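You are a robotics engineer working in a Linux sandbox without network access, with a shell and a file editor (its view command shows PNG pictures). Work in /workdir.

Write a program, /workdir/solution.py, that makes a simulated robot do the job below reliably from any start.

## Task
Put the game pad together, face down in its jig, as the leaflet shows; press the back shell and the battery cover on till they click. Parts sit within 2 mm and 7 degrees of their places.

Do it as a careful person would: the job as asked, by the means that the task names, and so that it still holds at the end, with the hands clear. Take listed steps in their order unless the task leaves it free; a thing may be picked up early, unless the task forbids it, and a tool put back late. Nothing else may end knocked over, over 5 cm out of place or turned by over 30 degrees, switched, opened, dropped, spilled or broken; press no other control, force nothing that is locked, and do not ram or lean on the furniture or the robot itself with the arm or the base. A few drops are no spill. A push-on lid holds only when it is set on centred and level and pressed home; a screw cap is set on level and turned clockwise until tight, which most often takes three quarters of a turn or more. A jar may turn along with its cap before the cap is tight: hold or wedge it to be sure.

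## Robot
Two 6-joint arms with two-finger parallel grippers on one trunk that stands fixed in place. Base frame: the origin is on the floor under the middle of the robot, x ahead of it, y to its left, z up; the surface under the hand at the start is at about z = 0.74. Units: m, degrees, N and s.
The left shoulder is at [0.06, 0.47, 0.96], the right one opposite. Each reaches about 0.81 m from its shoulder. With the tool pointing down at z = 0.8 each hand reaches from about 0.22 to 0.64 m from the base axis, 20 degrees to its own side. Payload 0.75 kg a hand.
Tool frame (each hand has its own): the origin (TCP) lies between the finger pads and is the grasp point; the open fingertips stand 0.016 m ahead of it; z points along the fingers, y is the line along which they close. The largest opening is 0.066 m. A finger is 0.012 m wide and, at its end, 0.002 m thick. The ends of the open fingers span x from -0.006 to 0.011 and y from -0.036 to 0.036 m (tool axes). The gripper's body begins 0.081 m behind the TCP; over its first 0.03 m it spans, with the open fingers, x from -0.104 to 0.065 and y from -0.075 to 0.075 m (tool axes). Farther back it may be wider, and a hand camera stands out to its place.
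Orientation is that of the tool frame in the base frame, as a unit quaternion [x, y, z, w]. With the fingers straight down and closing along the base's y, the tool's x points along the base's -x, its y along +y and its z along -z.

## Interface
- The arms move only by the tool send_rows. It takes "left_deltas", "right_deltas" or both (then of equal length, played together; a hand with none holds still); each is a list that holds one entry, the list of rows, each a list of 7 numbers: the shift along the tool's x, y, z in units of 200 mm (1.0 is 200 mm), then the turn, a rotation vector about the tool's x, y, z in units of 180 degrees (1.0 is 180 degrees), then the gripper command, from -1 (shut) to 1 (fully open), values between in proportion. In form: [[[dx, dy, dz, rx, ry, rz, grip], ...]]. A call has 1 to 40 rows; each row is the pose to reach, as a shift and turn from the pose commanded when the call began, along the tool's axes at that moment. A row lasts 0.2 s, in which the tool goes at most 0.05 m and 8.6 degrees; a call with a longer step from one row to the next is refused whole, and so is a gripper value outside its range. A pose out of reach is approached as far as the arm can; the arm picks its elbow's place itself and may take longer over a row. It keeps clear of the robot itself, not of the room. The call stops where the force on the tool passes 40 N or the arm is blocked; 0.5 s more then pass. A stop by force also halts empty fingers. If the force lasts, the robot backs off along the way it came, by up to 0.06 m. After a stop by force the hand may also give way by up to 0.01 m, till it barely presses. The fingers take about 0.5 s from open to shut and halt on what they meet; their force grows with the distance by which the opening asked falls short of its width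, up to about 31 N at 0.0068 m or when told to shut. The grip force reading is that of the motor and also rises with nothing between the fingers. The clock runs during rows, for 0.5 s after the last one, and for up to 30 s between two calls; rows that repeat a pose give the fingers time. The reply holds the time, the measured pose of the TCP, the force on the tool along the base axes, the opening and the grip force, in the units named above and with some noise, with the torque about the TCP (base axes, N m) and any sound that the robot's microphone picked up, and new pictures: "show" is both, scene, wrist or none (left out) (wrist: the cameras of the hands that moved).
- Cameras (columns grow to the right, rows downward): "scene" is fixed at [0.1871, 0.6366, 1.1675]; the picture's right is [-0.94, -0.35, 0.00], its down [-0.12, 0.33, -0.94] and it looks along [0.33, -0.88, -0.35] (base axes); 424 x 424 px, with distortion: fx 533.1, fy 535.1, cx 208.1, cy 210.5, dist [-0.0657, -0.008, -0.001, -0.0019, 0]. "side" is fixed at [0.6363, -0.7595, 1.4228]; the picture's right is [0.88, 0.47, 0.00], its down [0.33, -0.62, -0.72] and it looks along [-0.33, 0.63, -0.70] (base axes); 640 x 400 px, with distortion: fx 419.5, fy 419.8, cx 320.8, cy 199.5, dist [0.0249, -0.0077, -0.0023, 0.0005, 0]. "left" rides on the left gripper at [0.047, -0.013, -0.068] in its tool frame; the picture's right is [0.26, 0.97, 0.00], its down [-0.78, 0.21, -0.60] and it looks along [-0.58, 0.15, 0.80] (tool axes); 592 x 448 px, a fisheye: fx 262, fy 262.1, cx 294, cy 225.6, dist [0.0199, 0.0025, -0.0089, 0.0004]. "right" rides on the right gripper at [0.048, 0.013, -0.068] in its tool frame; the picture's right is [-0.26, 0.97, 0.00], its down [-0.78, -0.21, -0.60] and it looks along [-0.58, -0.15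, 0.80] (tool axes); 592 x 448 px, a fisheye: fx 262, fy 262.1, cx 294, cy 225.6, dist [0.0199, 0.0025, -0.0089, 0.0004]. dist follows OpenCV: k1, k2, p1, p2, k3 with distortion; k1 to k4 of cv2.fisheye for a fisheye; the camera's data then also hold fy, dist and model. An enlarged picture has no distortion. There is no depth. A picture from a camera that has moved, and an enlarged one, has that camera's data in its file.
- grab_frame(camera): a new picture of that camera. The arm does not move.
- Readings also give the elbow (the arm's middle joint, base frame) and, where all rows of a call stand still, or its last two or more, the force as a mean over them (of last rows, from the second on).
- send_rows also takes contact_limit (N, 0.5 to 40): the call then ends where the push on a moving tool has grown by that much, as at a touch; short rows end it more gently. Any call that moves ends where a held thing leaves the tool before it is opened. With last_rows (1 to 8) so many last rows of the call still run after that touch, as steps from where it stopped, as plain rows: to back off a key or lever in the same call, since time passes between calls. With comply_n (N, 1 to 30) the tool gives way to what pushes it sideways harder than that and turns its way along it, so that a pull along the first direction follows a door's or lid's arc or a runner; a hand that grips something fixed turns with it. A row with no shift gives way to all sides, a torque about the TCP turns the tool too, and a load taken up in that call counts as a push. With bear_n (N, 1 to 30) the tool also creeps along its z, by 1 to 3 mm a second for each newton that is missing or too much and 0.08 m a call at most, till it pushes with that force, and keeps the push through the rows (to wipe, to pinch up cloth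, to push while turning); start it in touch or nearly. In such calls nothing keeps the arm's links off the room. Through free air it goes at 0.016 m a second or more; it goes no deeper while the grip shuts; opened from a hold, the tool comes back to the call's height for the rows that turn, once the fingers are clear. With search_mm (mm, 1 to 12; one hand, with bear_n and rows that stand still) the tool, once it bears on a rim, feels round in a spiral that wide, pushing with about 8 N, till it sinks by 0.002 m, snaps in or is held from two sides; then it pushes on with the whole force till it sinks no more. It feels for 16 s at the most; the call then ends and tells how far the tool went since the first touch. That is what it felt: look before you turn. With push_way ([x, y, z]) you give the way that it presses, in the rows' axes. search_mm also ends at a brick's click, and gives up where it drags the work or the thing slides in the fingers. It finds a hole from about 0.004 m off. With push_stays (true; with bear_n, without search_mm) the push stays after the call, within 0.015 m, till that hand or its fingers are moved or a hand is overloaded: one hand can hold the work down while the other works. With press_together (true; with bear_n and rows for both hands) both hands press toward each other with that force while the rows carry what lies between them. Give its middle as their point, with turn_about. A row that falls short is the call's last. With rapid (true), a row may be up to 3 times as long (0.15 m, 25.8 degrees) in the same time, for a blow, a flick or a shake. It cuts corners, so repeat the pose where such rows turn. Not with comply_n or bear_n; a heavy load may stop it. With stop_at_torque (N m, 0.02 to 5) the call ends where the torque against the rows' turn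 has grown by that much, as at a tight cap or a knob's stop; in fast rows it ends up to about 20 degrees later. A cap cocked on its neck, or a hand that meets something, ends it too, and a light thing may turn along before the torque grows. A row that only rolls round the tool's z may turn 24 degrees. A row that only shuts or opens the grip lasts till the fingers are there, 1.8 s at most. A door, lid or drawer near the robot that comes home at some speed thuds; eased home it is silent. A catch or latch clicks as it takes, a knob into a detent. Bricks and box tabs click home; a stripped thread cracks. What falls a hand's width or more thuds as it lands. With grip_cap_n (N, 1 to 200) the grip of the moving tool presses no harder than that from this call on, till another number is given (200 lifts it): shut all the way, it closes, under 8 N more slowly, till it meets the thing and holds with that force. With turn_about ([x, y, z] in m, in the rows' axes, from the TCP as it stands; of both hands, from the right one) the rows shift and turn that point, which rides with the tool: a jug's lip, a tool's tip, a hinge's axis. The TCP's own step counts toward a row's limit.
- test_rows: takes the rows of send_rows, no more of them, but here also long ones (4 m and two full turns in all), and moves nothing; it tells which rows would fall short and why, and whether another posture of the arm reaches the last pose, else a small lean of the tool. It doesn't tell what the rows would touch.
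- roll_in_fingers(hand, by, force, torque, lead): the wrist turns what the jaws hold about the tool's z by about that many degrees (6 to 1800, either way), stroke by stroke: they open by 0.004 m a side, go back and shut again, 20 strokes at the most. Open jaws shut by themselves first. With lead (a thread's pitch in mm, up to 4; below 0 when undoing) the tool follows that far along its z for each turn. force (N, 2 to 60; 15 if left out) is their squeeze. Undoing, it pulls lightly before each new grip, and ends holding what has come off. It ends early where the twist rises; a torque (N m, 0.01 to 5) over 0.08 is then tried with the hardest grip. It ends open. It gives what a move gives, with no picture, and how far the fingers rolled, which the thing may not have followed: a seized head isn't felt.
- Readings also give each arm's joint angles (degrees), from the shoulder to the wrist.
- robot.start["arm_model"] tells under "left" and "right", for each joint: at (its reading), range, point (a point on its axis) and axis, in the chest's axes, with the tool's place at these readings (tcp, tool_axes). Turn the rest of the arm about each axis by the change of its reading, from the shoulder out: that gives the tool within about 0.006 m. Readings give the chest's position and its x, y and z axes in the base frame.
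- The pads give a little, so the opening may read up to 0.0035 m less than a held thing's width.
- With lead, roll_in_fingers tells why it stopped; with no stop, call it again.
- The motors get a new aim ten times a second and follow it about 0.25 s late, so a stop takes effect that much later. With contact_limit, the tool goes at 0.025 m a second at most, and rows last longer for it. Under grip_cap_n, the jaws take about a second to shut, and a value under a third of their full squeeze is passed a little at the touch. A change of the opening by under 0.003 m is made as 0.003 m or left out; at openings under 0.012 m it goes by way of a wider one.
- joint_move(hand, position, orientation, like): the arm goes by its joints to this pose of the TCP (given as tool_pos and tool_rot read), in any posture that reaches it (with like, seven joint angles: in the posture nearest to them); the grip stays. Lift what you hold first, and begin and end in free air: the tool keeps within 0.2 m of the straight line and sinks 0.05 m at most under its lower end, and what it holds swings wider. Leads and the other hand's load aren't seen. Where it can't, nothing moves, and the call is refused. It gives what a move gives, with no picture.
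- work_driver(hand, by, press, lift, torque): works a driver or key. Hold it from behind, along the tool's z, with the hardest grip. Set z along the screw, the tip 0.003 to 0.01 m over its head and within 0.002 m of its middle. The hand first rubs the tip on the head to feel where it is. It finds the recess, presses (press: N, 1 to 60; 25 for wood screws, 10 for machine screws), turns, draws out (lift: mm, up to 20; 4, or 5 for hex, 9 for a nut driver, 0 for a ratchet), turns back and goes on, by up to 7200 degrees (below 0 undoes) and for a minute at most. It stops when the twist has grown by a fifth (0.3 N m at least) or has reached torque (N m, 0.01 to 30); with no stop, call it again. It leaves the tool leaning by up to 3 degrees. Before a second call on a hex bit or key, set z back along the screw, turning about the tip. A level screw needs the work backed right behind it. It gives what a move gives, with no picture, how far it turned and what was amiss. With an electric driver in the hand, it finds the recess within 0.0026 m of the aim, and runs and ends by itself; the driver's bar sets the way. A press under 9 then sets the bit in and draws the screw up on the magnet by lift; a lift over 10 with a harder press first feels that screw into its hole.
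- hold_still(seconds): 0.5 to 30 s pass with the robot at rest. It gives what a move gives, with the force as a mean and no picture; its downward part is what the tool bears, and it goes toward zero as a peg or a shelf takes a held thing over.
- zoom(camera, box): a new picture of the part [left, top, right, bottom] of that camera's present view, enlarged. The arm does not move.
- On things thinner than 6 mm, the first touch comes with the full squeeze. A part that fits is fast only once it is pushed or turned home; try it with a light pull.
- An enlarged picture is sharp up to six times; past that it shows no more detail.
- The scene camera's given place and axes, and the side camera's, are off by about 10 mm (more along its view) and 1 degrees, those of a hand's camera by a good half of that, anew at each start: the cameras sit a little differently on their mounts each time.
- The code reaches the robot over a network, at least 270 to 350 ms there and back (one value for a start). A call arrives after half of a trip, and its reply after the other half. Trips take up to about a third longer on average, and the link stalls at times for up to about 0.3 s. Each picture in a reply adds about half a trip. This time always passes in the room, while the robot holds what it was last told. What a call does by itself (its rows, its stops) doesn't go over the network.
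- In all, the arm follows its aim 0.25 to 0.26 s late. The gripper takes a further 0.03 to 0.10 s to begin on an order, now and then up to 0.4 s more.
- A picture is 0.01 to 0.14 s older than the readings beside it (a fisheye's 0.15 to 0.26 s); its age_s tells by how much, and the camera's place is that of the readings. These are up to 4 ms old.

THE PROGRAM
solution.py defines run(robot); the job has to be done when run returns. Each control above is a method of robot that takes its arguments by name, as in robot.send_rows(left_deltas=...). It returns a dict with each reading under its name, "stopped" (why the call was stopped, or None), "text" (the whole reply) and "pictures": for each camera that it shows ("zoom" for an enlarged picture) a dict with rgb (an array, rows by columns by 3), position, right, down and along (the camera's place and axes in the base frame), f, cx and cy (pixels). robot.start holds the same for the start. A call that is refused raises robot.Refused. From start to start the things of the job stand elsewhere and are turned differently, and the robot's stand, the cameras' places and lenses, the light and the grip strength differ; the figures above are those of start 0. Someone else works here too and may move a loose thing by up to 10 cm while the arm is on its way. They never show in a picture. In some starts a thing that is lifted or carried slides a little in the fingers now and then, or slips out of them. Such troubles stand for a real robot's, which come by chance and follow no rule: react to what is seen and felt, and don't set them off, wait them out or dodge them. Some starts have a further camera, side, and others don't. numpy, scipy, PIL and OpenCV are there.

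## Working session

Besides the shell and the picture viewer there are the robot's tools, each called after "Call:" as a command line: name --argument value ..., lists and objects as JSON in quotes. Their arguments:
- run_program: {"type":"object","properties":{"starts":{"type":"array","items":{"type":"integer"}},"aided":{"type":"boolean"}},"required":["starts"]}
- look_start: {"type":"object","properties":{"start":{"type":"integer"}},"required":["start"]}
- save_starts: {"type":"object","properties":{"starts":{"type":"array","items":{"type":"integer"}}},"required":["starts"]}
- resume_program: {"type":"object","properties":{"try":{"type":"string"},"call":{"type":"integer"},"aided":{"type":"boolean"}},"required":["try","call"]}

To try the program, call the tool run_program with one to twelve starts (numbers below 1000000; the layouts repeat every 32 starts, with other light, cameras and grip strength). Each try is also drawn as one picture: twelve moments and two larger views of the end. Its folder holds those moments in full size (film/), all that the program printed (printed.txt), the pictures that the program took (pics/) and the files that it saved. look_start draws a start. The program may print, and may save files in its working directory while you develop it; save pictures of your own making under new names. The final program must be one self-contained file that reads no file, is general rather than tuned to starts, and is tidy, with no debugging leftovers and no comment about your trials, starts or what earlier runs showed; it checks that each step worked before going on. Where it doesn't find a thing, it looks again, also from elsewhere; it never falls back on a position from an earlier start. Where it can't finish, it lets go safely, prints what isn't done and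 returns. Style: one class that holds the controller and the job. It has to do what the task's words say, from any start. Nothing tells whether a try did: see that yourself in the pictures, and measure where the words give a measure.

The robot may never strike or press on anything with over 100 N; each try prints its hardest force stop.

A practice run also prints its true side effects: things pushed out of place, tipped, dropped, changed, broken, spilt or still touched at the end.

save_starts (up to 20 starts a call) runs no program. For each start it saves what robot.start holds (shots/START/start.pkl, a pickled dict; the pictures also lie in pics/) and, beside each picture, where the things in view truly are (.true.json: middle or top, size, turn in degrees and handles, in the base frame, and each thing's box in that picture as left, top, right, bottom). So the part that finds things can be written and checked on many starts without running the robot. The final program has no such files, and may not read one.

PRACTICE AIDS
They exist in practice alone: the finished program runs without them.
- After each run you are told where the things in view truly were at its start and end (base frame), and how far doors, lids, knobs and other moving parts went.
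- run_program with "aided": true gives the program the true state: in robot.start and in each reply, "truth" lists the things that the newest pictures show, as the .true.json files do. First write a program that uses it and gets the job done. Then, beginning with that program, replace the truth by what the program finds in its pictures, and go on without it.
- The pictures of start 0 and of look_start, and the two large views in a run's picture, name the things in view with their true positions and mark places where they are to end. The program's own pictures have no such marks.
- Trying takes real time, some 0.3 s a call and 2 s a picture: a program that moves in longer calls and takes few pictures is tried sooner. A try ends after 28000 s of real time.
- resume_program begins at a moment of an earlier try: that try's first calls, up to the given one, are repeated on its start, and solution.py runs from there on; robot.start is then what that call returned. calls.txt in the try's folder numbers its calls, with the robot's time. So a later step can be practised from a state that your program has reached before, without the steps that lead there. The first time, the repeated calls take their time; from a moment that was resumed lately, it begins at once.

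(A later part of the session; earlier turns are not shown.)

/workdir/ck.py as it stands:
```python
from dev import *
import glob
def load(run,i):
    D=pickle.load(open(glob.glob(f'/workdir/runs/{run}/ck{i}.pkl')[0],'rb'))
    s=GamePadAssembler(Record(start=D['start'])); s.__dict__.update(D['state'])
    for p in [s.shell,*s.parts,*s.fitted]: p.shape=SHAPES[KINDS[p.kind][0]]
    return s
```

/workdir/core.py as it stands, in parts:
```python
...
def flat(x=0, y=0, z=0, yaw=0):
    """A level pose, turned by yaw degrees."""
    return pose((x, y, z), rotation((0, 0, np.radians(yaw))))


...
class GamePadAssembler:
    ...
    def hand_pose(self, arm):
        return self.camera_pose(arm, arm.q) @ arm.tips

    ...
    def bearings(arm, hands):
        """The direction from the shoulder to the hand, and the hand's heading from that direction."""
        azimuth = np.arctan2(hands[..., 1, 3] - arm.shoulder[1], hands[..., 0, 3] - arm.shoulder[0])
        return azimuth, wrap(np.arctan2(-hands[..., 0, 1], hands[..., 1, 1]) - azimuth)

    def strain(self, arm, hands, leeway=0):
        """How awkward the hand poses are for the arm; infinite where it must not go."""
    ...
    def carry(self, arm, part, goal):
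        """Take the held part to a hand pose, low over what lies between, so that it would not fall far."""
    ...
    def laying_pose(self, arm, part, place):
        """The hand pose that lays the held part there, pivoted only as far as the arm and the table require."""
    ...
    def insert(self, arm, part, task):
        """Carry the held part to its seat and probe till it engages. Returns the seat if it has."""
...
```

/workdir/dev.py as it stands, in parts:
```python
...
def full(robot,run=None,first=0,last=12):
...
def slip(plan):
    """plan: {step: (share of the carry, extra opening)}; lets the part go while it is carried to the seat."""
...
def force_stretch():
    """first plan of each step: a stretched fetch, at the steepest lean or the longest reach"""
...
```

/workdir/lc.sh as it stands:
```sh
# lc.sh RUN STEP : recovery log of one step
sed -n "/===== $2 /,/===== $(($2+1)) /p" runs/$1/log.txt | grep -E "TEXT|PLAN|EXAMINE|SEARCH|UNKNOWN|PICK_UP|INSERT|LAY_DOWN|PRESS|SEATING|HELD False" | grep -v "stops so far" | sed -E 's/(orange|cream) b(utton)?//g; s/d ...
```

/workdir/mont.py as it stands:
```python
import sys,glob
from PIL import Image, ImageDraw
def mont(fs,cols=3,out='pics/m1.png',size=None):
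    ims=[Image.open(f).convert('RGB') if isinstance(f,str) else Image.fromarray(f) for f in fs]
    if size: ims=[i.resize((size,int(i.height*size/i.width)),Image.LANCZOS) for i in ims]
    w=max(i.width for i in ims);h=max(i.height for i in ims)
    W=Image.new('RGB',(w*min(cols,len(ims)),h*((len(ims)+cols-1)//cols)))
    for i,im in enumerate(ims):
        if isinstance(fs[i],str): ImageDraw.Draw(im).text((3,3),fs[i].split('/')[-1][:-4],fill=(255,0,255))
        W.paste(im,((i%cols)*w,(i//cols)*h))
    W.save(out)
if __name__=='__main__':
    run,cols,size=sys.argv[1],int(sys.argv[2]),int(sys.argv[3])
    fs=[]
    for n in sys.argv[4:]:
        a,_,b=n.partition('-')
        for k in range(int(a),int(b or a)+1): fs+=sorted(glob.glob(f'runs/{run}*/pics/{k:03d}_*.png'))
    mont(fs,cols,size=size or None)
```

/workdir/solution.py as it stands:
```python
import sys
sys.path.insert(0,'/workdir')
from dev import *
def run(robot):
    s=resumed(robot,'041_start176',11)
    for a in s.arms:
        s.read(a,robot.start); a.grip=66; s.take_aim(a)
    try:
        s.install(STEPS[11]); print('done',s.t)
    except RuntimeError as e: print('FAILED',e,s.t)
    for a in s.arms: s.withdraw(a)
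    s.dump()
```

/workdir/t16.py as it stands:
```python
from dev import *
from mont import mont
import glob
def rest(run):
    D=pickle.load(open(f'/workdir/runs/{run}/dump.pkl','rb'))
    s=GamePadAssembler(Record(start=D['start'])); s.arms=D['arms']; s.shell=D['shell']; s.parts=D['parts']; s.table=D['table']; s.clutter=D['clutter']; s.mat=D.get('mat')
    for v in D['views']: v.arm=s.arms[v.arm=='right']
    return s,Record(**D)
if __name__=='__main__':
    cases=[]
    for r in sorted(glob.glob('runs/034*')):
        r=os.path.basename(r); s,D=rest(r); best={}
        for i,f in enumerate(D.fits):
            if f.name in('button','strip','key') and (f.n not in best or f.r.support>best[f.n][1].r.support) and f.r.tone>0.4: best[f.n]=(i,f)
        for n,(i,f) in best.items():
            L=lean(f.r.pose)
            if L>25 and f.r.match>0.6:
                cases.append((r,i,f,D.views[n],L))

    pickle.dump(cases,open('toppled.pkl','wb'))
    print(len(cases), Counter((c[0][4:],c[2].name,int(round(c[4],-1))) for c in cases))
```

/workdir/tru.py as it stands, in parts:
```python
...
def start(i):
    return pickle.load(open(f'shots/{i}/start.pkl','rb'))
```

```bash
cd /workdir && cp core.py old/core_045.py && cat > mix.py <<'E'
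import sys
sys.path.insert(0,'/workdir')
from dev import *
def run(robot):
    k=int(abs(robot.start['left_tool_pos'][1])*10000+abs(robot.start['right_tool_pos'][0])*10000)
    rng=np.random.default_rng(k+1)
    if k%2:
        print('stretch'); force_stretch()
    else:
        plan={}
        for i in rng.choice([0,1,2,3,4,5],3,replace=False).tolist()+rng.choice([6,7,8,10],1).tolist()+[11]:
            plan[i]=(rng.uniform(0.2,0.9),rng.uniform(2,12))
        print({i:np.round(v,2).tolist() for i,v in sorted(plan.items())})
        slip(plan)
    full(robot)
E
cp mix.py solution.py
```

```text
(no output)
```

Call:
run_program --starts '[192,193,195,196,202,204,205,206,207,208,209,213]'

```text
start 192: the program ran to its end; ended at 1112 s after 466 calls; force stops 0; side effects: none; picture: runs/045_start192/film.png
truly, at the start (base frame, m): orange pad button middle [0.443, -0.268, 0.746], turned 130.0 degrees; cream pad button middle [0.396, -0.19, 0.746], turned 77.0 degrees; cream pad button middle [0.342, -0.079, 0.746], turned -178.0 degrees; orange pad button middle [0.392, -0.101, 0.746], turned 5.0 degrees; direction key middle [0.445, -0.337, 0.746], turned -120.0 degrees; start key strip middle [0.298, 0.009, 0.745], turned 23.0 degrees; contact rubber middle [0.492, 0.122, 0.756], turned -117.0 degrees; contact rubber middle [0.457, 0.054, 0.756], turned -117.0 degrees; pad circuit board middle [0.529, 0.06, 0.758], turned -117.0 degrees; battery pack middle [0.362, -0.416, 0.744], turned 24.0 degrees; back shell middle [0.558, -0.349, 0.749], turned 78.0 degrees; battery cover middle [0.345, -0.277, 0.746], turned -60.0 degrees; ribbed rest middle [0.502, 0.074, 0.747], turned -117.0 degrees; front shell middle [0.475, -0.15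, 0.759], turned -90.0 degrees; swab tube middle [0.455, -0.531, 0.783], turned -85.0 degrees; alcohol bottle middle [0.375, -0.532, 0.783], turned -80.0 degrees
truly, at the end (base frame, m): orange pad button middle [0.463, -0.192, 0.753], turned 178.0 degrees; cream pad button middle [0.475, -0.204, 0.753], turned 92.0 degrees; cream pad button middle [0.487, -0.192, 0.753], turned 75.0 degrees; orange pad button middle [0.475, -0.18, 0.753], turned -26.0 degrees; direction key middle [0.475, -0.108, 0.753], turned -90.0 degrees; start key strip middle [0.469, -0.15, 0.753], turned -88.0 degrees; contact rubber middle [0.474, -0.192, 0.761], turned -90.0 degrees; contact rubber middle [0.474, -0.108, 0.761], turned 180.0 degrees; pad circuit board middle [0.475, -0.15, 0.766], turned -90.0 degrees; battery pack middle [0.475, -0.15, 0.778], turned 90.0 degrees; back shell middle [0.475, -0.15, 0.768], turned -90.0 degrees; battery cover middle [0.475, -0.15, 0.779], turned -90.0 degrees; yellow lead middle [0.372, 0.331, 0.743]; yellow plug middle [0.484, 0.297, 0.746], turned -90.0 degrees; polish bottle middle [0.3, -0.532, 0.776], turned -95.0 degrees; alcohol bottle middle [0.375, -0.532, 0.783], turned -80.0 degrees
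stretch
done 1104.0

start 193: the program ran to its end; ended at 1159 s after 477 calls; force stops 0; side effects: none; picture: runs/045_start193/film.png
truly, at the start (base frame, m): orange pad button middle [0.426, -0.303, 0.746], turned 79.0 degrees; cream pad button middle [0.382, -0.089, 0.746], turned 119.0 degrees; cream pad button middle [0.407, -0.209, 0.746], turned -23.0 degrees; orange pad button middle [0.683, -0.296, 0.746], turned 16.0 degrees; direction key middle [0.467, 0.002, 0.746], turned -24.0 degrees; start key strip middle [0.579, -0.268, 0.745], turned -152.0 degrees; contact rubber middle [0.532, 0.175, 0.756], turned -83.0 degrees; contact rubber middle [0.541, 0.099, 0.756], turned -83.0 degrees; pad circuit board middle [0.597, 0.144, 0.758], turned -83.0 degrees; battery pack middle [0.487, -0.076, 0.744], turned 93.0 degrees; back shell middle [0.485, -0.207, 0.749], turned 90.0 degrees; battery cover middle [0.587, -0.357, 0.746], turned -32.0 degrees; polish bottle middle [0.4, -0.482, 0.776], turned -95.0 degrees; alcohol bottle middle [0.475, -0.482, 0.783], turned -80.0 degrees; swab tube middle [0.555, -0.481, 0.783], turned -85.0 degrees; contact spray can middle [0.635, -0.48, 0.792], turned -105.0 degrees
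truly, at the end (base frame, m): orange pad button middle [0.575, -0.13, 0.753], turned 120.0 degrees; cream pad button middle [0.587, -0.142, 0.753], turned 114.0 degrees; cream pad button middle [0.575, -0.154, 0.753], turned -37.0 degrees; orange pad button middle [0.563, -0.142, 0.753], turned 69.0 degrees; direction key middle [0.575, -0.058, 0.753], turned -90.0 degrees; start key strip middle [0.569, -0.1, 0.753], turned 91.0 degrees; contact rubber middle [0.575, -0.058, 0.761], turned 180.0 degrees; contact rubber middle [0.575, -0.142, 0.761], turned -90.0 degrees; pad circuit board middle [0.575, -0.1, 0.766], turned -90.0 degrees; battery pack middle [0.575, -0.1, 0.778], turned 90.0 degrees; back shell middle [0.575, -0.1, 0.768], turned 90.0 degrees; battery cover middle [0.575, -0.1, 0.779], turned 90.0 degrees; polish bottle middle [0.4, -0.482, 0.776], turned -95.0 degrees; yellow lead middle [0.472, 0.381, 0.743]; alcohol bottle middle [0.475, -0.482, 0.783], turned -80.0 degrees; swab tube middle [0.555, -0.481, 0.783], turned -85.0 degrees
stretch
done 1149.8

start 195: the program ran to its end; ended at 1739 s after 629 calls; force stops 0; side effects: none; picture: runs/045_start195/film.png
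truly, at the start (base frame, m): orange pad button middle [0.588, 0.037, 0.746], turned 149.0 degrees; cream pad button middle [0.671, -0.364, 0.746], turned -62.0 degrees; cream pad button middle [0.351, -0.114, 0.746], turned -8.0 degrees; orange pad button middle [0.422, -0.236, 0.746], turned -84.0 degrees; direction key middle [0.403, 0.134, 0.746], turned 104.0 degrees; start key strip middle [0.602, -0.137, 0.745], turned -158.0 degrees; contact rubber middle [0.501, 0.185, 0.756], turned -78.0 degrees; contact rubber middle [0.518, 0.111, 0.756], turned -78.0 degrees; pad circuit board middle [0.569, 0.161, 0.758], turned -78.0 degrees; battery pack middle [0.403, -0.3, 0.744], turned 35.0 degrees; back shell middle [0.537, -0.281, 0.749], turned 4.0 degrees; battery cover middle [0.412, 0.056, 0.746], turned 126.0 degrees; ribbed rest middle [0.54, 0.155, 0.747], turned -78.0 degrees; front shell middle [0.525, -0.1, 0.759], turned -90.0 degrees; yellow lead middle [0.422, 0.381, 0.743]; yellow plug middle [0.534, 0.347, 0.746], turned -90.0 degrees
truly, at the end (base frame, m): orange pad button middle [0.513, -0.142, 0.753], turned -178.0 degrees; cream pad button middle [0.525, -0.154, 0.753], turned -15.0 degrees; cream pad button middle [0.537, -0.142, 0.753], turned 14.0 degrees; orange pad button middle [0.525, -0.13, 0.753], turned -125.0 degrees; direction key middle [0.525, -0.058, 0.753], turned 90.0 degrees; start key strip middle [0.519, -0.1, 0.753], turned -90.0 degrees; contact rubber middle [0.526, -0.142, 0.761], turned -90.0 degrees; contact rubber middle [0.525, -0.057, 0.761], turned 0.0 degrees; pad circuit board middle [0.525, -0.1, 0.766], turned -90.0 degrees; battery pack middle [0.525, -0.1, 0.778], turned 90.0 degrees; back shell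 middle [0.525, -0.1, 0.768], turned 90.0 degrees; battery cover middle [0.471, -0.029, 0.749], turned 86.0 degrees; front shell middle [0.525, -0.1, 0.759], turned -90.0 degrees; yellow lead middle [0.422, 0.381, 0.743]; leaflet middle [0.784, -0.1, 0.873], turned -90.0 degrees; ribbed rest middle [0.54, 0.155, 0.747], turned -78.0 degrees
{1: [0.36, 10.95], 2: [0.83, 5.93], 5: [0.68, 7.25], 6: [0.29, 8.14], 11: [0.59, 4.21]}
FAILED the cover cannot be brought into its place 1738.4

start 196: the program ran to its end; ended at 1293 s after 510 calls; force stops 0; side effects: none; picture: runs/045_start196/film.png
truly, at the start (base frame, m): orange pad button middle [0.331, -0.084, 0.746], turned 38.0 degrees; cream pad button middle [0.341, -0.278, 0.746], turned 30.0 degrees; cream pad button middle [0.305, -0.001, 0.746], turned 51.0 degrees; orange pad button middle [0.374, -0.169, 0.746], turned 15.0 degrees; direction key middle [0.358, 0.132, 0.746], turned 106.0 degrees; start key strip middle [0.323, -0.034, 0.745], turned -171.0 degrees; contact rubber middle [0.463, 0.213, 0.756], turned -89.0 degrees; contact rubber middle [0.464, 0.137, 0.756], turned -89.0 degrees; pad circuit board middle [0.525, 0.176, 0.758], turned -89.0 degrees; battery pack middle [0.383, 0.006, 0.744], turned -136.0 degrees; back shell middle [0.471, -0.25, 0.749], turned 97.0 degrees; battery cover middle [0.568, -0.013, 0.746], turned 47.0 degrees; ribbed rest middle [0.495, 0.175, 0.747], turned -89.0 degrees; front shell middle [0.475, -0.05, 0.759], turned -90.0 degrees; polish bottle middle [0.3, -0.432, 0.776], turned -95.0 degrees; alcohol bottle middle [0.375, -0.432, 0.783], turned -80.0 degrees
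truly, at the end (base frame, m): orange pad button middle [0.463, -0.092, 0.753], turned 55.0 degrees; cream pad button middle [0.487, -0.092, 0.753], turned 17.0 degrees; cream pad button middle [0.475, -0.104, 0.753], turned 66.0 degrees; orange pad button middle [0.475, -0.08, 0.753], turned 9.0 degrees; direction key middle [0.475, -0.008, 0.753], turned 0.0 degrees; start key strip middle [0.469, -0.05, 0.753], turned 89.0 degrees; contact rubber middle [0.475, -0.092, 0.761], turned -90.0 degrees; contact rubber middle [0.475, -0.008, 0.761], turned -180.0 degrees; pad circuit board middle [0.475, -0.05, 0.766], turned -90.0 degrees; battery pack middle [0.475, -0.05, 0.778], turned -90.0 degrees; back shell middle [0.475, -0.05, 0.768], turned 90.0 degrees; battery cover middle [0.475, -0.05, 0.779], turned 90.0 degrees; polish bottle middle [0.3, -0.432, 0.776], turned -95.0 degrees; alcohol bottle middle [0.375, -0.432, 0.783], turned -80.0 degrees; yellow lead middle [0.372, 0.431, 0.743]; swab tube middle [0.455, -0.431, 0.783], turned -85.0 degrees
stretch
done 1284.0

start 202: the program ran to its end; ended at 1335 s after 521 calls; force stops 0; side effects: none; picture: runs/045_start202/film.png
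truly, at the start (base frame, m): orange pad button middle [0.333, -0.306, 0.746], turned -36.0 degrees; cream pad button middle [0.605, -0.249, 0.746], turned -89.0 degrees; cream pad button middle [0.391, -0.373, 0.746], turned -147.0 degrees; orange pad button middle [0.387, -0.091, 0.746], turned 171.0 degrees; direction key middle [0.378, -0.046, 0.746], turned -174.0 degrees; start key strip middle [0.388, -0.289, 0.745], turned 98.0 degrees; contact rubber middle [0.514, 0.162, 0.756], turned -88.0 degrees; contact rubber middle [0.516, 0.086, 0.756], turned -88.0 degrees; pad circuit board middle [0.576, 0.126, 0.758], turned -88.0 degrees; battery pack middle [0.305, 0.054, 0.744], turned -28.0 degrees; back shell middle [0.505, -0.269, 0.749], turned -174.0 degrees; battery cover middle [0.381, 0.07, 0.746], turned -35.0 degrees; front shell middle [0.475, -0.1, 0.759], turned -90.0 degrees; alcohol bottle middle [0.375, -0.482, 0.783], turned -80.0 degrees; polish bottle middle [0.3, -0.482, 0.776], turned -95.0 degrees; swab tube middle [0.455, -0.481, 0.783], turned -85.0 degrees
truly, at the end (base frame, m): orange pad button middle [0.463, -0.142, 0.753], turned -36.0 degrees; cream pad button middle [0.475, -0.154, 0.753], turned -120.0 degrees; cream pad button middle [0.487, -0.142, 0.753], turned -169.0 degrees; orange pad button middle [0.475, -0.13, 0.753], turned -142.0 degrees; direction key middle [0.475, -0.058, 0.753], turned -90.0 degrees; start key strip middle [0.469, -0.1, 0.753], turned -91.0 degrees; contact rubber middle [0.475, -0.057, 0.761], turned -180.0 degrees; contact rubber middle [0.475, -0.142, 0.761], turned -90.0 degrees; pad circuit board middle [0.474, -0.1, 0.766], turned -90.0 degrees; battery pack middle [0.475, -0.1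, 0.778], turned 90.0 degrees; back shell middle [0.475, -0.1, 0.768], turned -90.0 degrees; battery cover middle [0.475, -0.1, 0.779], turned 90.0 degrees; yellow lead middle [0.372, 0.381, 0.743]; polish bottle middle [0.3, -0.482, 0.776], turned -95.0 degrees; alcohol bottle middle [0.375, -0.482, 0.783], turned -80.0 degrees; swab tube middle [0.455, -0.481, 0.783], turned -85.0 degrees
stretch
done 1326.6

start 204: the program ran to its end; ended at 1133 s after 461 calls; force stops 0; side effects: none; picture: runs/045_start204/film.png
truly, at the start (base frame, m): orange pad button middle [0.405, -0.068, 0.746], turned 121.0 degrees; cream pad button middle [0.37, -0.052, 0.746], turned -11.0 degrees; cream pad button middle [0.33, -0.337, 0.746], turned -109.0 degrees; orange pad button middle [0.594, -0.033, 0.746], turned -127.0 degrees; direction key middle [0.332, -0.124, 0.746], turned 66.0 degrees; start key strip middle [0.556, -0.095, 0.745], turned -60.0 degrees; contact rubber middle [0.394, 0.187, 0.756], turned -122.0 degrees; contact rubber middle [0.354, 0.122, 0.756], turned -122.0 degrees; pad circuit board middle [0.426, 0.122, 0.758], turned -122.0 degrees; battery pack middle [0.372, -0.272, 0.744], turned -11.0 degrees; back shell middle [0.53, -0.337, 0.749], turned -54.0 degrees; battery cover middle [0.3, -0.254, 0.746], turned 63.0 degrees; front shell middle [0.475, -0.1, 0.759], turned -90.0 degrees; swab tube middle [0.455, -0.481, 0.783], turned -85.0 degrees; alcohol bottle middle [0.375, -0.482, 0.783], turned -80.0 degrees; contact spray can middle [0.535, -0.48, 0.792], turned -105.0 degrees
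truly, at the end (base frame, m): orange pad button middle [0.475, -0.13, 0.753], turned 91.0 degrees; cream pad button middle [0.487, -0.142, 0.753], turned -105.0 degrees; cream pad button middle [0.475, -0.154, 0.753], turned -19.0 degrees; orange pad button middle [0.463, -0.142, 0.753], turned -78.0 degrees; direction key middle [0.475, -0.058, 0.753], turned 90.0 degrees; start key strip middle [0.469, -0.1, 0.753], turned -90.0 degrees; contact rubber middle [0.475, -0.058, 0.761], turned -180.0 degrees; contact rubber middle [0.475, -0.142, 0.761], turned -90.0 degrees; pad circuit board middle [0.475, -0.1, 0.766], turned -90.0 degrees; battery pack middle [0.475, -0.1, 0.778], turned 90.0 degrees; back shell middle [0.475, -0.1, 0.768], turned 90.0 degrees; battery cover middle [0.475, -0.1, 0.779], turned -90.0 degrees; yellow lead middle [0.372, 0.381, 0.743]; polish bottle middle [0.3, -0.482, 0.776], turned -95.0 degrees; alcohol bottle middle [0.375, -0.482, 0.783], turned -80.0 degrees; yellow plug middle [0.484, 0.347, 0.746], turned -90.0 degrees
stretch
done 1124.9

start 205: the program ran to its end; ended at 1179 s after 451 calls; force stops 0; side effects: none; picture: runs/045_start205/film.png
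truly, at the start (base frame, m): orange pad button middle [0.378, -0.192, 0.746], turned -76.0 degrees; cream pad button middle [0.42, -0.102, 0.746], turned -58.0 degrees; cream pad button middle [0.55, -0.13, 0.746], turned 39.0 degrees; orange pad button middle [0.366, -0.227, 0.746], turned 64.0 degrees; direction key middle [0.384, 0.194, 0.746], turned 92.0 degrees; start key strip middle [0.37, 0.06, 0.745], turned -18.0 degrees; contact rubber middle [0.539, 0.24, 0.756], turned -90.0 degrees; contact rubber middle [0.54, 0.164, 0.756], turned -90.0 degrees; pad circuit board middle [0.601, 0.202, 0.758], turned -90.0 degrees; battery pack middle [0.551, -0.189, 0.744], turned -25.0 degrees; back shell middle [0.579, -0.282, 0.749], turned 11.0 degrees; battery cover middle [0.345, -0.058, 0.746], turned 67.0 degrees; alcohol bottle middle [0.425, -0.382, 0.783], turned -80.0 degrees; swab tube middle [0.505, -0.381, 0.783], turned -85.0 degrees; polish bottle middle [0.35, -0.382, 0.776], turned -95.0 degrees; contact spray can middle [0.585, -0.38, 0.792], turned -105.0 degrees
truly, at the end (base frame, m): orange pad button middle [0.525, -0.03, 0.753], turned -48.0 degrees; cream pad button middle [0.537, -0.042, 0.753], turned -83.0 degrees; cream pad button middle [0.525, -0.054, 0.753], turned 46.0 degrees; orange pad button middle [0.513, -0.042, 0.753], turned 153.0 degrees; direction key middle [0.525, 0.042, 0.753], turned 180.0 degrees; start key strip middle [0.519, 0.0, 0.753], turned -89.0 degrees; contact rubber middle [0.525, 0.042, 0.761], turned 180.0 degrees; contact rubber middle [0.526, -0.042, 0.761], turned -90.0 degrees; pad circuit board middle [0.525, 0.0, 0.766], turned -90.0 degrees; battery pack middle [0.525, 0.0, 0.778], turned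 -90.0 degrees; back shell middle [0.525, 0.0, 0.768], turned 90.0 degrees; battery cover middle [0.525, 0.0, 0.779], turned -90.0 degrees; polish bottle middle [0.35, -0.382, 0.776], turned -95.0 degrees; alcohol bottle middle [0.425, -0.382, 0.783], turned -80.0 degrees; swab tube middle [0.505, -0.381, 0.783], turned -85.0 degrees; yellow lead middle [0.422, 0.481, 0.743]
stretch
done 1168.8

start 206: the program ran to its end; ended at 1113 s after 447 calls; force stops 0; side effects: none; picture: runs/045_start206/film.png
truly, at the start (base frame, m): orange pad button middle [0.398, -0.016, 0.746], turned -64.0 degrees; cream pad button middle [0.372, -0.096, 0.746], turned 138.0 degrees; cream pad button middle [0.386, 0.017, 0.746], turned 94.0 degrees; orange pad button middle [0.297, -0.124, 0.746], turned -133.0 degrees; direction key middle [0.505, 0.387, 0.746], turned 116.0 degrees; start key strip middle [0.299, 0.084, 0.745], turned -178.0 degrees; contact rubber middle [0.489, 0.296, 0.756], turned -90.0 degrees; contact rubber middle [0.489, 0.22, 0.756], turned -90.0 degrees; pad circuit board middle [0.55, 0.258, 0.758], turned -90.0 degrees; battery pack middle [0.391, 0.204, 0.744], turned 69.0 degrees; back shell middle [0.529, -0.127, 0.749], turned 29.0 degrees; battery cover middle [0.392, -0.169, 0.746], turned -88.0 degrees; ribbed rest middle [0.52, 0.258, 0.747], turned -90.0 degrees; front shell middle [0.475, 0.05, 0.759], turned -90.0 degrees; yellow plug middle [0.484, 0.497, 0.746], turned -90.0 degrees; yellow lead middle [0.372, 0.531, 0.743]
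truly, at the end (base frame, m): orange pad button middle [0.463, 0.009, 0.753], turned -33.0 degrees; cream pad button middle [0.487, 0.008, 0.753], turned 135.0 degrees; cream pad button middle [0.475, -0.004, 0.753], turned 93.0 degrees; orange pad button middle [0.475, 0.02, 0.753], turned -75.0 degrees; direction key middle [0.475, 0.092, 0.753], turned 90.0 degrees; start key strip middle [0.469, 0.05, 0.753], turned 90.0 degrees; contact rubber middle [0.475, 0.092, 0.761], turned 180.0 degrees; contact rubber middle [0.474, 0.008, 0.761], turned -90.0 degrees; pad circuit board middle [0.475, 0.05, 0.766], turned -90.0 degrees; battery pack middle [0.475, 0.05, 0.778], turned -90.0 degrees; back shell middle [0.475, 0.05, 0.768], turned 90.0 degrees; battery cover middle [0.475, 0.05, 0.779], turned -90.0 degrees; polish bottle middle [0.3, -0.332, 0.776], turned -95.0 degrees; alcohol bottle middle [0.375, -0.332, 0.783], turned -80.0 degrees; swab tube middle [0.455, -0.331, 0.783], turned -85.0 degrees; contact spray can middle [0.535, -0.33, 0.792], turned -105.0 degrees
stretch
done 1104.9

start 207: the program ran to its end; ended at 1038 s after 400 calls; force stops 0; side effects: pad battery is still touched; picture: runs/045_start207/film.png
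truly, at the start (base frame, m): orange pad button middle [0.561, -0.173, 0.746], turned 59.0 degrees; cream pad button middle [0.405, -0.086, 0.746], turned -166.0 degrees; cream pad button middle [0.573, -0.092, 0.746], turned -138.0 degrees; orange pad button middle [0.546, -0.241, 0.746], turned 14.0 degrees; direction key middle [0.376, -0.274, 0.746], turned 27.0 degrees; start key strip middle [0.451, -0.421, 0.745], turned -110.0 degrees; contact rubber middle [0.491, 0.111, 0.756], turned -81.0 degrees; contact rubber middle [0.503, 0.036, 0.756], turned -81.0 degrees; pad circuit board middle [0.557, 0.083, 0.758], turned -81.0 degrees; battery pack middle [0.354, -0.126, 0.744], turned 31.0 degrees; back shell middle [0.564, -0.366, 0.749], turned -83.0 degrees; battery cover middle [0.452, -0.284, 0.746], turned -85.0 degrees; ribbed rest middle [0.528, 0.079, 0.747], turned -81.0 degrees; front shell middle [0.475, -0.15, 0.759], turned -90.0 degrees; yellow plug middle [0.484, 0.297, 0.746], turned -90.0 degrees; yellow lead middle [0.372, 0.331, 0.743]
truly, at the end (base frame, m): orange pad button middle [0.475, -0.18, 0.753], turned 88.0 degrees; cream pad button middle [0.487, -0.192, 0.753], turned 81.0 degrees; cream pad button middle [0.475, -0.204, 0.753], turned -94.0 degrees; orange pad button middle [0.463, -0.192, 0.753], turned 59.0 degrees; direction key middle [0.475, -0.107, 0.753], turned 90.0 degrees; start key strip middle [0.469, -0.15, 0.753], turned 90.0 degrees; contact rubber middle [0.475, -0.108, 0.761], turned 180.0 degrees; contact rubber middle [0.475, -0.192, 0.761], turned -90.0 degrees; pad circuit board middle [0.475, -0.15, 0.766], turned -90.0 degrees; battery pack middle [0.341, 0.058, 0.754], turned -72.0 degrees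; back shell middle [0.475, -0.15, 0.768], turned -90.0 degrees; battery cover middle [0.452, -0.284, 0.746], turned -85.0 degrees; ribbed rest middle [0.528, 0.079, 0.747], turned -81.0 degrees; yellow lead middle [0.372, 0.331, 0.743]; front shell middle [0.475, -0.15, 0.759], turned -90.0 degrees; yellow plug middle [0.484, 0.297, 0.746], turned -90.0 degrees
stretch
FAILED the battery cannot be brought into its place 1038.3

start 208: the program ran to its end; ended at 1183 s after 481 calls; force stops 0; side effects: none; picture: runs/045_start208/film.png
truly, at the start (base frame, m): orange pad button middle [0.404, -0.115, 0.746], turned 150.0 degrees; cream pad button middle [0.402, -0.319, 0.746], turned -113.0 degrees; cream pad button middle [0.457, -0.123, 0.746], turned 173.0 degrees; orange pad button middle [0.641, -0.308, 0.746], turned -73.0 degrees; direction key middle [0.374, 0.064, 0.746], turned 73.0 degrees; start key strip middle [0.636, 0.089, 0.745], turned 120.0 degrees; contact rubber middle [0.501, 0.224, 0.756], turned -97.0 degrees; contact rubber middle [0.492, 0.148, 0.756], turned -97.0 degrees; pad circuit board middle [0.557, 0.178, 0.758], turned -97.0 degrees; battery pack middle [0.44, 0.026, 0.744], turned 58.0 degrees; back shell middle [0.521, -0.271, 0.749], turned 178.0 degrees; battery cover middle [0.381, -0.238, 0.746], turned 28.0 degrees; ribbed rest middle [0.528, 0.182, 0.747], turned -97.0 degrees; front shell middle [0.525, -0.05, 0.759], turned -90.0 degrees; polish bottle middle [0.35, -0.432, 0.776], turned -95.0 degrees; alcohol bottle middle [0.425, -0.432, 0.783], turned -80.0 degrees
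truly, at the end (base frame, m): orange pad button middle [0.525, -0.08, 0.753], turned 89.0 degrees; cream pad button middle [0.525, -0.104, 0.753], turned -154.0 degrees; orange pad button middle [0.513, -0.092, 0.753], turned -47.0 degrees; direction key middle [0.525, -0.008, 0.753], turned 0.0 degrees; start key strip middle [0.519, -0.05, 0.753], turned 90.0 degrees; contact rubber middle [0.526, -0.092, 0.761], turned -90.0 degrees; contact rubber middle [0.525, -0.008, 0.761], turned 180.0 degrees; pad circuit board middle [0.526, -0.05, 0.766], turned -90.0 degrees; battery pack middle [0.525, -0.05, 0.778], turned -90.0 degrees; back shell middle [0.525, -0.05, 0.768], turned -90.0 degrees; battery cover middle [0.525, -0.05, 0.779], turned -90.0 degrees; polish bottle middle [0.35, -0.432, 0.776], turned -95.0 degrees; alcohol bottle middle [0.425, -0.432, 0.783], turned -80.0 degrees; yellow lead middle [0.422, 0.431, 0.743]; swab tube middle [0.505, -0.431, 0.783], turned -85.0 degrees; yellow plug middle [0.534, 0.397, 0.746], turned -90.0 degrees
stretch
done 1174.1

start 209: the program ran to its end; ended at 927 s after 374 calls; force stops 0; side effects: pad battery is still touched; picture: runs/045_start209/film.png
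truly, at the start (base frame, m): orange pad button middle [0.394, -0.102, 0.746], turned 15.0 degrees; cream pad button middle [0.32, -0.33, 0.746], turned 176.0 degrees; cream pad button middle [0.305, 0.008, 0.746], turned 162.0 degrees; orange pad button middle [0.445, -0.2, 0.746], turned -72.0 degrees; direction key middle [0.452, 0.312, 0.746], turned 111.0 degrees; start key strip middle [0.383, 0.179, 0.745], turned 40.0 degrees; contact rubber middle [0.51, 0.166, 0.756], turned -98.0 degrees; contact rubber middle [0.5, 0.09, 0.756], turned -98.0 degrees; pad circuit board middle [0.566, 0.12, 0.758], turned -98.0 degrees; battery pack middle [0.442, -0.329, 0.744], turned -38.0 degrees; back shell middle [0.54, -0.26, 0.749], turned -85.0 degrees; battery cover middle [0.336, -0.196, 0.746], turned 178.0 degrees; swab tube middle [0.455, -0.431, 0.783], turned -85.0 degrees; alcohol bottle middle [0.375, -0.432, 0.783], turned -80.0 degrees; polish bottle middle [0.3, -0.432, 0.776], turned -95.0 degrees; contact spray can middle [0.535, -0.43, 0.792], turned -105.0 degrees
truly, at the end (base frame, m): orange pad button middle [0.475, -0.08, 0.753], turned -12.0 degrees; cream pad button middle [0.487, -0.092, 0.753], turned -69.0 degrees; cream pad button middle [0.475, -0.104, 0.753], turned 179.0 degrees; orange pad button middle [0.463, -0.092, 0.753], turned -72.0 degrees; direction key middle [0.475, -0.008, 0.753], turned 0.0 degrees; start key strip middle [0.469, -0.05, 0.753], turned -91.0 degrees; contact rubber middle [0.476, -0.092, 0.761], turned -90.0 degrees; contact rubber middle [0.475, -0.008, 0.761], turned 180.0 degrees; pad circuit board middle [0.474, -0.05, 0.766], turned -90.0 degrees; battery pack middle [0.312, 0.118, 0.753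], turned 101.0 degrees; back shell middle [0.475, -0.05, 0.768], turned -90.0 degrees; battery cover middle [0.336, -0.196, 0.746], turned 178.0 degrees; front shell middle [0.475, -0.05, 0.759], turned -90.0 degrees; ribbed rest middle [0.536, 0.124, 0.747], turned -98.0 degrees; yellow lead middle [0.372, 0.431, 0.743]; yellow plug middle [0.484, 0.397, 0.746], turned -90.0 degrees
stretch
FAILED the battery cannot be brought into its place 926.6

start 213: the program ran to its end; ended at 1271 s after 506 calls; force stops 0; side effects: none; picture: runs/045_start213/film.png
truly, at the start (base frame, m): orange pad button middle [0.323, -0.335, 0.746], turned -100.0 degrees; cream pad button middle [0.318, -0.132, 0.746], turned -75.0 degrees; cream pad button middle [0.589, -0.068, 0.746], turned 164.0 degrees; orange pad button middle [0.304, -0.089, 0.746], turned 93.0 degrees; direction key middle [0.369, 0.072, 0.746], turned 91.0 degrees; start key strip middle [0.379, -0.091, 0.745], turned -78.0 degrees; contact rubber middle [0.505, 0.099, 0.756], turned -94.0 degrees; contact rubber middle [0.499, 0.023, 0.756], turned -94.0 degrees; pad circuit board middle [0.563, 0.056, 0.758], turned -94.0 degrees; battery pack middle [0.39, -0.293, 0.744], turned -137.0 degrees; back shell middle [0.438, -0.407, 0.749], turned -165.0 degrees; battery cover middle [0.307, -0.014, 0.746], turned -97.0 degrees; front shell middle [0.475, -0.15, 0.759], turned -90.0 degrees; ribbed rest middle [0.533, 0.059, 0.747], turned -94.0 degrees; swab tube middle [0.455, -0.531, 0.783], turned -85.0 degrees; alcohol bottle middle [0.375, -0.532, 0.783], turned -80.0 degrees
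truly, at the end (base frame, m): orange pad button middle [0.463, -0.192, 0.753], turned 14.0 degrees; cream pad button middle [0.487, -0.192, 0.753], turned -178.0 degrees; cream pad button middle [0.475, -0.204, 0.753], turned -94.0 degrees; orange pad button middle [0.475, -0.18, 0.753], turned -62.0 degrees; direction key middle [0.475, -0.108, 0.753], turned 90.0 degrees; start key strip middle [0.469, -0.15, 0.753], turned -91.0 degrees; contact rubber middle [0.475, -0.108, 0.761], turned 180.0 degrees; contact rubber middle [0.475, -0.192, 0.761], turned -90.0 degrees; pad circuit board middle [0.475, -0.15, 0.766], turned -90.0 degrees; battery pack middle [0.475, -0.15, 0.778], turned -90.0 degrees; back shell middle [0.475, -0.15, 0.768], turned -90.0 degrees; battery cover middle [0.475, -0.15, 0.779], turned -90.0 degrees; yellow lead middle [0.372, 0.331, 0.743]; yellow plug middle [0.484, 0.297, 0.746], turned -90.0 degrees; yellow plug middle [0.49, 0.363, 0.746], turned -90.0 degrees; polish bottle middle [0.3, -0.532, 0.776], turned -95.0 degrees
{2: [0.71, 3.85], 3: [0.24, 11.22], 5: [0.77, 8.3], 8: [0.27, 4.76], 11: [0.43, 11.84]}
done 1262.9
```

```bash
cd /workdir && for r in 207 209; do echo "== $r"; sed -n '/===== 10 /,$p' runs/045_start$r/log.txt | grep -vE "stops so far|fit[0-9]| cr " | cut -c1-230 | head -22; done; sh lc.sh 045_start195 11 1800
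```

```text
== 207
 944.3 ===== 10 battery call 372
 944.3 PLAN battery [352.7 -129.1 741.1 y29.7 t0.0] right STRETCH skew10 c31.3 w41 l4.5 tilt40 rch426 off [-0. -1.] spare [350.0 40.0 741.1 y-75.0 t0.0]
 953.4   mv r [ 354. -130.  794.] err [ 0.12 -0.46  0.57] [0.15 0.14 0.04] F [-0.1, -0.8, -0.7] rch 399
 953.4 EXAMINE True [353.9 -128.5 740.6 y30.2 t0.1]
 953.4 PLAN battery [353.9 -128.5 740.6 y30.2 t0.1] left STRETCH skew20 c69.3 w41 l4.5 tilt40 rch531 off [-0. -1.] spare [430.0 40.0 741.1 y90.0 t0.0]
 962.9   mv r [ 310. -330.  931.] err [-0.81  0.24  1.89] [-0.12 -0.26  0.29] F [1.8, 0.2, 0.9] rch 341
 969.5   mv l [ 353. -129.  757.] err [0.53 0.28 0.56] [-0.04  0.15  0.16] F [0.6, -1.4, -0.5] rch 536
 972.5   mv l [ 353. -128.  748.] err [ 0.51  0.36 -0.4 ] [-0.18  0.04  0.07] F [-1.0, 1.0, -2.0] rch 537
 974.3 SET_GRIP 0 -> 40.0 14.2
 977.7 STOP stopped in row 4 (left hand): the held thing left the tool; the commanded pose is now the measured one
 977.7 TEXT ['stopped in row 4 (left hand): the held thing left the tool; the commanded pose is now the measured one']
 977.7   mv l [ 353. -129.  763.] err [-1.95  1.39 -4.48] [ 0.3   0.39 -0.09] F [-1.2, 1.0, 0.3] rch 535
 977.7 HELD False 0.0 chg [0. 0. 0. 0. 0. 0.] [-25.3 -123.3 10.6 y100.3 t0.6]
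 977.7 PICK_UP False
 979.4 PLAN battery [351.5 -126.9 741.1 y9.6 t0.6] right STRETCH skew10 c31.3 w41 l4.5 tilt40 rch379 off [-0. -1.] spare [350.0 40.0 741.1 y-75.0 t0.0]
 987.0   mv l [310. 330. 931.] err [-0.76 -0.05 -0.22] [0.19 0.01 0.01] F [1.5, -0.4, 0.6] rch 341
 994.7   mv r [ 351. -128.  794.] err [-1.66 -1.65 -1.63] [-0.1   0.21  0.13] F [-5.0, -2.4, -0.2] rch 396
 994.7 SEARCH_POSE False [350.0 -128.9 740.8 y13.1 t1.0] 0.36 -50
 994.7 EXAMINE False [351.5 -126.9 741.1 y9.6 t0.6]
1002.6   mv r [ 349. -130.  871.] err [-0.15 -0.44 -0.68] [0.21 0.14 0.1 ] F [-1.8, -3.2, -2.5] rch 446
1002.6 UNKNOWN_PARTS battery[ 354 -147  741]0.7
1002.6 PLAN battery [354.5 -147.2 741.1 y18.4 t0.0] right STRETCH skew20 c69.2 w41 l4.5 tilt40 rch391 off [0. 1.] spare [350.0 40.0 741.1 y-75.0 t0.0]
== 209
 883.2 ===== 10 battery call 360
 883.2 PLAN battery [438.4 -337.3 739.6 y-38.2 t0.0] right STRETCH skew10 c31.3 w25 l4.5 tilt40 rch349 off [-4.  0.] spare [310.0 100.0 739.6 y105.0 t0.0]
 892.4   mv r [ 435. -335.  793.] err [ 0.23  0.45 -0.38] [0.09 0.32 0.37] F [-2.2, -0.6, 0.1] rch 370
 892.4 EXAMINE True [438.7 -336.3 738.7 y-38.0 t0.3]
 892.4 PLAN battery [438.7 -336.3 738.7 y-38.0 t0.3] right STRETCH skew20 c68.9 w25 l4.5 tilt40 rch350 off [-1.  0.] spare [310.0 100.0 739.6 y105.0 t0.0]
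 896.1   mv r [ 437. -336.  755.] err [-0.86  0.69 -1.41] [0.   0.2  0.31] F [-1.8, -3.2, 0.0] rch 395
 898.8   mv r [ 436. -336.  746.] err [ 0.35  0.75 -1.57] [-0.05  0.18  0.25] F [-1.3, -1.6, -1.0] rch 397
 904.3 SET_GRIP 0 -> 24.299999999999997 16.3
 906.6   mv r [ 437. -335.  761.] err [-0.26 -0.63 -1.8 ] [ 0.44 -0.24  0.02] F [0.3, -0.1, -1.1] rch 397
 906.6 HELD True 24.3 chg [-1.65  0.26 -0.01 -2.08 -4.75 -1.54] [280.1 -34.2 13.2 y35.1 t4.8]
 906.6 PICK_UP True
 923.7   mv r [311.  98. 754.] err [3.69 1.2  1.24] [ 1.13 -0.08 -0.22] F [-3.3, -6.0, -1.1] rch 522
 923.7 HELD True 24.3 chg [ 0.07 -0.03 -0.03 -0.24 -0.14 -0.3 ] [-158.1 -162.6 9.2 y-164.6 t1.0]
 926.6 PLAN battery [313.9 101.2 748.9 y104.9 t1.0] right c3.8 w25 l4.5 tilt30 off [3. 0.] 
 PLAN [411 58 739 y-53 t0] right c3.5 w50 l5 tilt30; EX T [411 59 739 y-53 t0]; PLAN [411 59 739 y-53 t0] right c3.6 w50 l5 tilt30; PICK_UP T; TEXT dropped [-19 -11 57 y3 t0]; PLAN [513 -77 772 y-86 t0] right c14 w50 l5 tilt25 spare [370 60 739 y-30 t0]; SP T [486 -79 787 y-89 t59] 0.96 415; EX T [486 -79 787 y-89 t59]; PLAN [486 -79 787 y-89 t59] right c42 w51 lNone tilt99 spare [414 -207 757 y29 t79]; HELD F 0.3 [-18 -38 64 y0 t58]; PICK_UP F; SP T [494 -77 786 y90 t109] 0.85 206; EX T [494 -77 786 y90 t109]; PLAN [494 -77 786 y90 t109] right c42 w51 lNone tilt70 spare [406 -193 757 y-150 t79]; PICK_UP F; SP T [502 -89 793 y90 t122] 0.85 321; EX T [502 -89 793 y90 t122]; PLAN [502 -89 793 y90 t122] right c43 w51 lNone tilt92 spare [406 -193 757 y-150 t82]; PICK_UP F; SP F [484 -78 789 y-89 t72] 0.78 277; SP T [488 -93 789 y-88 t62] 0.88 370; EX T [488 -93 789 y-88 t62]; PLAN [488 -93 789 y-88 t62] right c16 w52 lNone tilt62 spare [427 -118 744 y-117 t12]; HELD F 0.3 [-3 -36 60 y0 t61]; PICK_UP F; SP T [482 -106 780 y-90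 t62] 0.88 351; EX T [482 -106 780 y-90 t62]; PLAN [482 -106 780 y-90 t62] right c12 w50 lNone tilt62 spare [427 -118 743 y-120 t12]; PICK_UP F; SP T [483 -98 785 y-89 t66] 0.88 373; EX T [483 -98 785 y-89 t66]; PLAN [483 -98 785 y-89 t66] right c43 w51 lNone tilt97 spare [414 -207 757 y29 t76]; PICK_UP F; SP T [487 -97 789 y-90 t62] 0.92 409; EX T [487 -97 789 y-90 t62]; PLAN [487 -97 789 y-90 t62] right c15 w51 lNone tilt62 spare [427 -118 743 y-120 t12]; HELD F 0.0 [0 -38 63 y-0 t62]; PICK_UP F; SP T [486 -110 789 y-89 t57] 0.92 383; EX T [486 -110 789 y-89 t57]; PLAN [486 -110 789 y-89 t57] right c10 w51 lNone tilt58 spare [427 -118 742 y-119 t7]; HELD F 0.0 [14 -36 61 y0 t57]; PICK_UP F; SP T [484 -122 781 y-89 t65] 0.88 316; EX T [484 -122 781 y-8
```

```bash
cd /workdir && python - <<'E'
from t16 import *
for r in ('045_start209','045_start207'):
    s,D=rest(r)
    for a in s.arms: print(r,a.name,np.degrees(a.q).round(1),'lim',np.degrees(a.limits).round(0).tolist(),s.hand_pose(a)[:3,3].round(),s.strain(a,s.hand_pose(a)),np.degrees(s.bearings(a,s.hand_pose(a))).round(1),np.degrees(a.errors[:6]).round(1))
E
sed -n '/===== 10 /,$p' runs/045_start207/log.txt | grep -vE "stops so far|fit[0-9]| cr " | cut -c1-230 | sed -n 23,36p
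```

```text
045_start209 left [ 28.9  -9.1 122.4  -2.6  68.1  29.4] lim [[-175.0, 175.0], [-104.0, 70.0], [2.0, 178.0], [-115.0, 115.0], [0.0, 126.0], [-175.0, 175.0]] [310. 330. 933.] 0.13417822293031498 [-29.3  29.3] [-0.1 -0.  -0.4  2.9 -1.3 -0.7]
045_start209 right [  57.7   51.9   70.8 -134.4  -36.   109.4] lim [[-175.0, 175.0], [-104.0, 70.0], [2.0, 178.0], [-115.0, 115.0], [0.0, 126.0], [-175.0, 175.0]] [315.  99. 756.] 0.22557814092040368 [65.9 35.9] [ 0.8  0.1  0.4 -4.8  0.7 -2.7]
045_start207 left [ 28.2  -8.3 122.1   0.6  68.1  32.6] lim [[-175.0, 175.0], [-104.0, 70.0], [2.0, 178.0], [-115.0, 115.0], [0.0, 126.0], [-175.0, 175.0]] [309. 330. 931.] 0.13431545665796127 [-29.3  29.3] [ 0.8 -0.2 -0.2 -0.7 -1.2 -3.6]
045_start207 right [ 73.4  49.1  79.7 124.5 -40.  -82.4] lim [[-175.0, 175.0], [-104.0, 70.0], [2.0, 178.0], [-115.0, 115.0], [0.0, 126.0], [-175.0, 175.0]] [339.  52. 756.] 0.3278420991179464 [ 61.9 -45.8] [-1.3 -0.2 -0.2  2.   2.  -0.8]
1010.9   mv r [ 353. -147.  794.] err [ 0.1  -1.13  0.06] [0.1  0.15 0.04] F [-4.2, -2.6, 0.0] rch 434
1010.9 EXAMINE True [354.7 -146.7 740.6 y17.8 t0.1]
1010.9 PLAN battery [354.7 -146.7 740.6 y17.8 t0.1] right STRETCH skew10 c31.5 w41 l4.5 tilt40 rch390 off [-0. -1.] spare [350.0 40.0 741.1 y-75.0 t0.0]
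1015.4   mv r [ 354. -148.  757.] err [3.08 1.41 0.43] [ 0.69  0.14 -0.42] F [3.0, 2.1, -0.7] rch 413
1018.3   mv r [ 355. -148.  749.] err [-0.22 -0.48 -1.68] [-0.08  0.2   0.19] F [1.4, 0.4, -0.7] rch 412
1022.0 SET_GRIP 0 -> 40.300000000000004 17.0
1024.2   mv r [ 355. -148.  763.] err [-0.48 -1.13 -0.17] [ 0.04  0.29 -0.03] F [-7.1, -3.3, 0.0] rch 410
1024.2 HELD True 40.3 chg [-3.91  0.1   2.55 -0.22 -0.61 -1.21] [-8.1 -122.5 15.0 y119.3 t0.6]
1024.2 PICK_UP True
1035.9   mv r [345.  39. 756.] err [-6.15 13.6  -0.62] [-3.61  0.56  0.26] F [0.5, 3.1, -1.8] rch 500
1035.9 HELD True 40.3 chg [-0.23 -0.01  0.13 -0.12 -0.23 -0.1 ] [-206.4 -133.0 7.4 y17.9 t3.0]
1038.3 PLAN battery [343.9 54.2 748.5 y-72.8 t3.0] right c1.7 w41 l4.5 tilt25 off [0. 3.] 
```

```bash
cd /workdir && cat > t50.py <<'E'
from t16 import *
from ck import load
for r,place in (('045_start209',flat(310,100,739.6,105)),('045_start207',flat(350,40,741.1,-75))):
    S,D=rest(r); s=load(r,10); arm=s.arms[1]; v=D.views[-2]; arm.q=v.q
    part=[p for p in s.parts if p.kind=='battery'][0]; arm.held=S.arms[1].held; arm.width=S.arms[1].width
    def follow(arm,path,t):
        P=np.degrees(path); i=P[:,4].argmin(); print(r,len(P),'min q4',P[i].round(1)); print(P[max(0,i-4):i+5,3:].round(1).tolist()); print('end',P[-1].round())
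    s.follow=follow
    s.carry(arm,part,flat(z=8)@s.laying_pose(arm,part,place))
E
python t50.py
```

```text
045_start209 68 min q4 [ 57.   33.8 107.6 -39.1   1.3  47.2]
[[-74.5, 2.7, 85.3], [-65.7, 2.4, 75.8], [-56.8, 2.0, 66.2], [-48.0, 1.7, 56.7], [-39.1, 1.3, 47.2], [-29.5, 1.4, 37.2], [-20.0, 1.5, 27.2], [-10.5, 1.6, 17.3], [-0.9, 1.6, 7.3]]
end [ 58.  52.  71.  46.  35. -70.]
045_start207 42 min q4 [ 58.1  26.4 111.8 -20.4   1.1  20.4]
[[18.4, 2.5, -22.0], [8.7, 2.1, -11.4], [-1.0, 1.8, -0.8], [-10.7, 1.4, 9.8], [-20.4, 1.1, 20.4], [-29.8, 2.5, 31.8], [-39.3, 4.0, 43.1], [-48.8, 5.4, 54.5], [-58.2, 6.8, 65.9]]
end [ 73.  49.  80. -55.  40.  97.]
```

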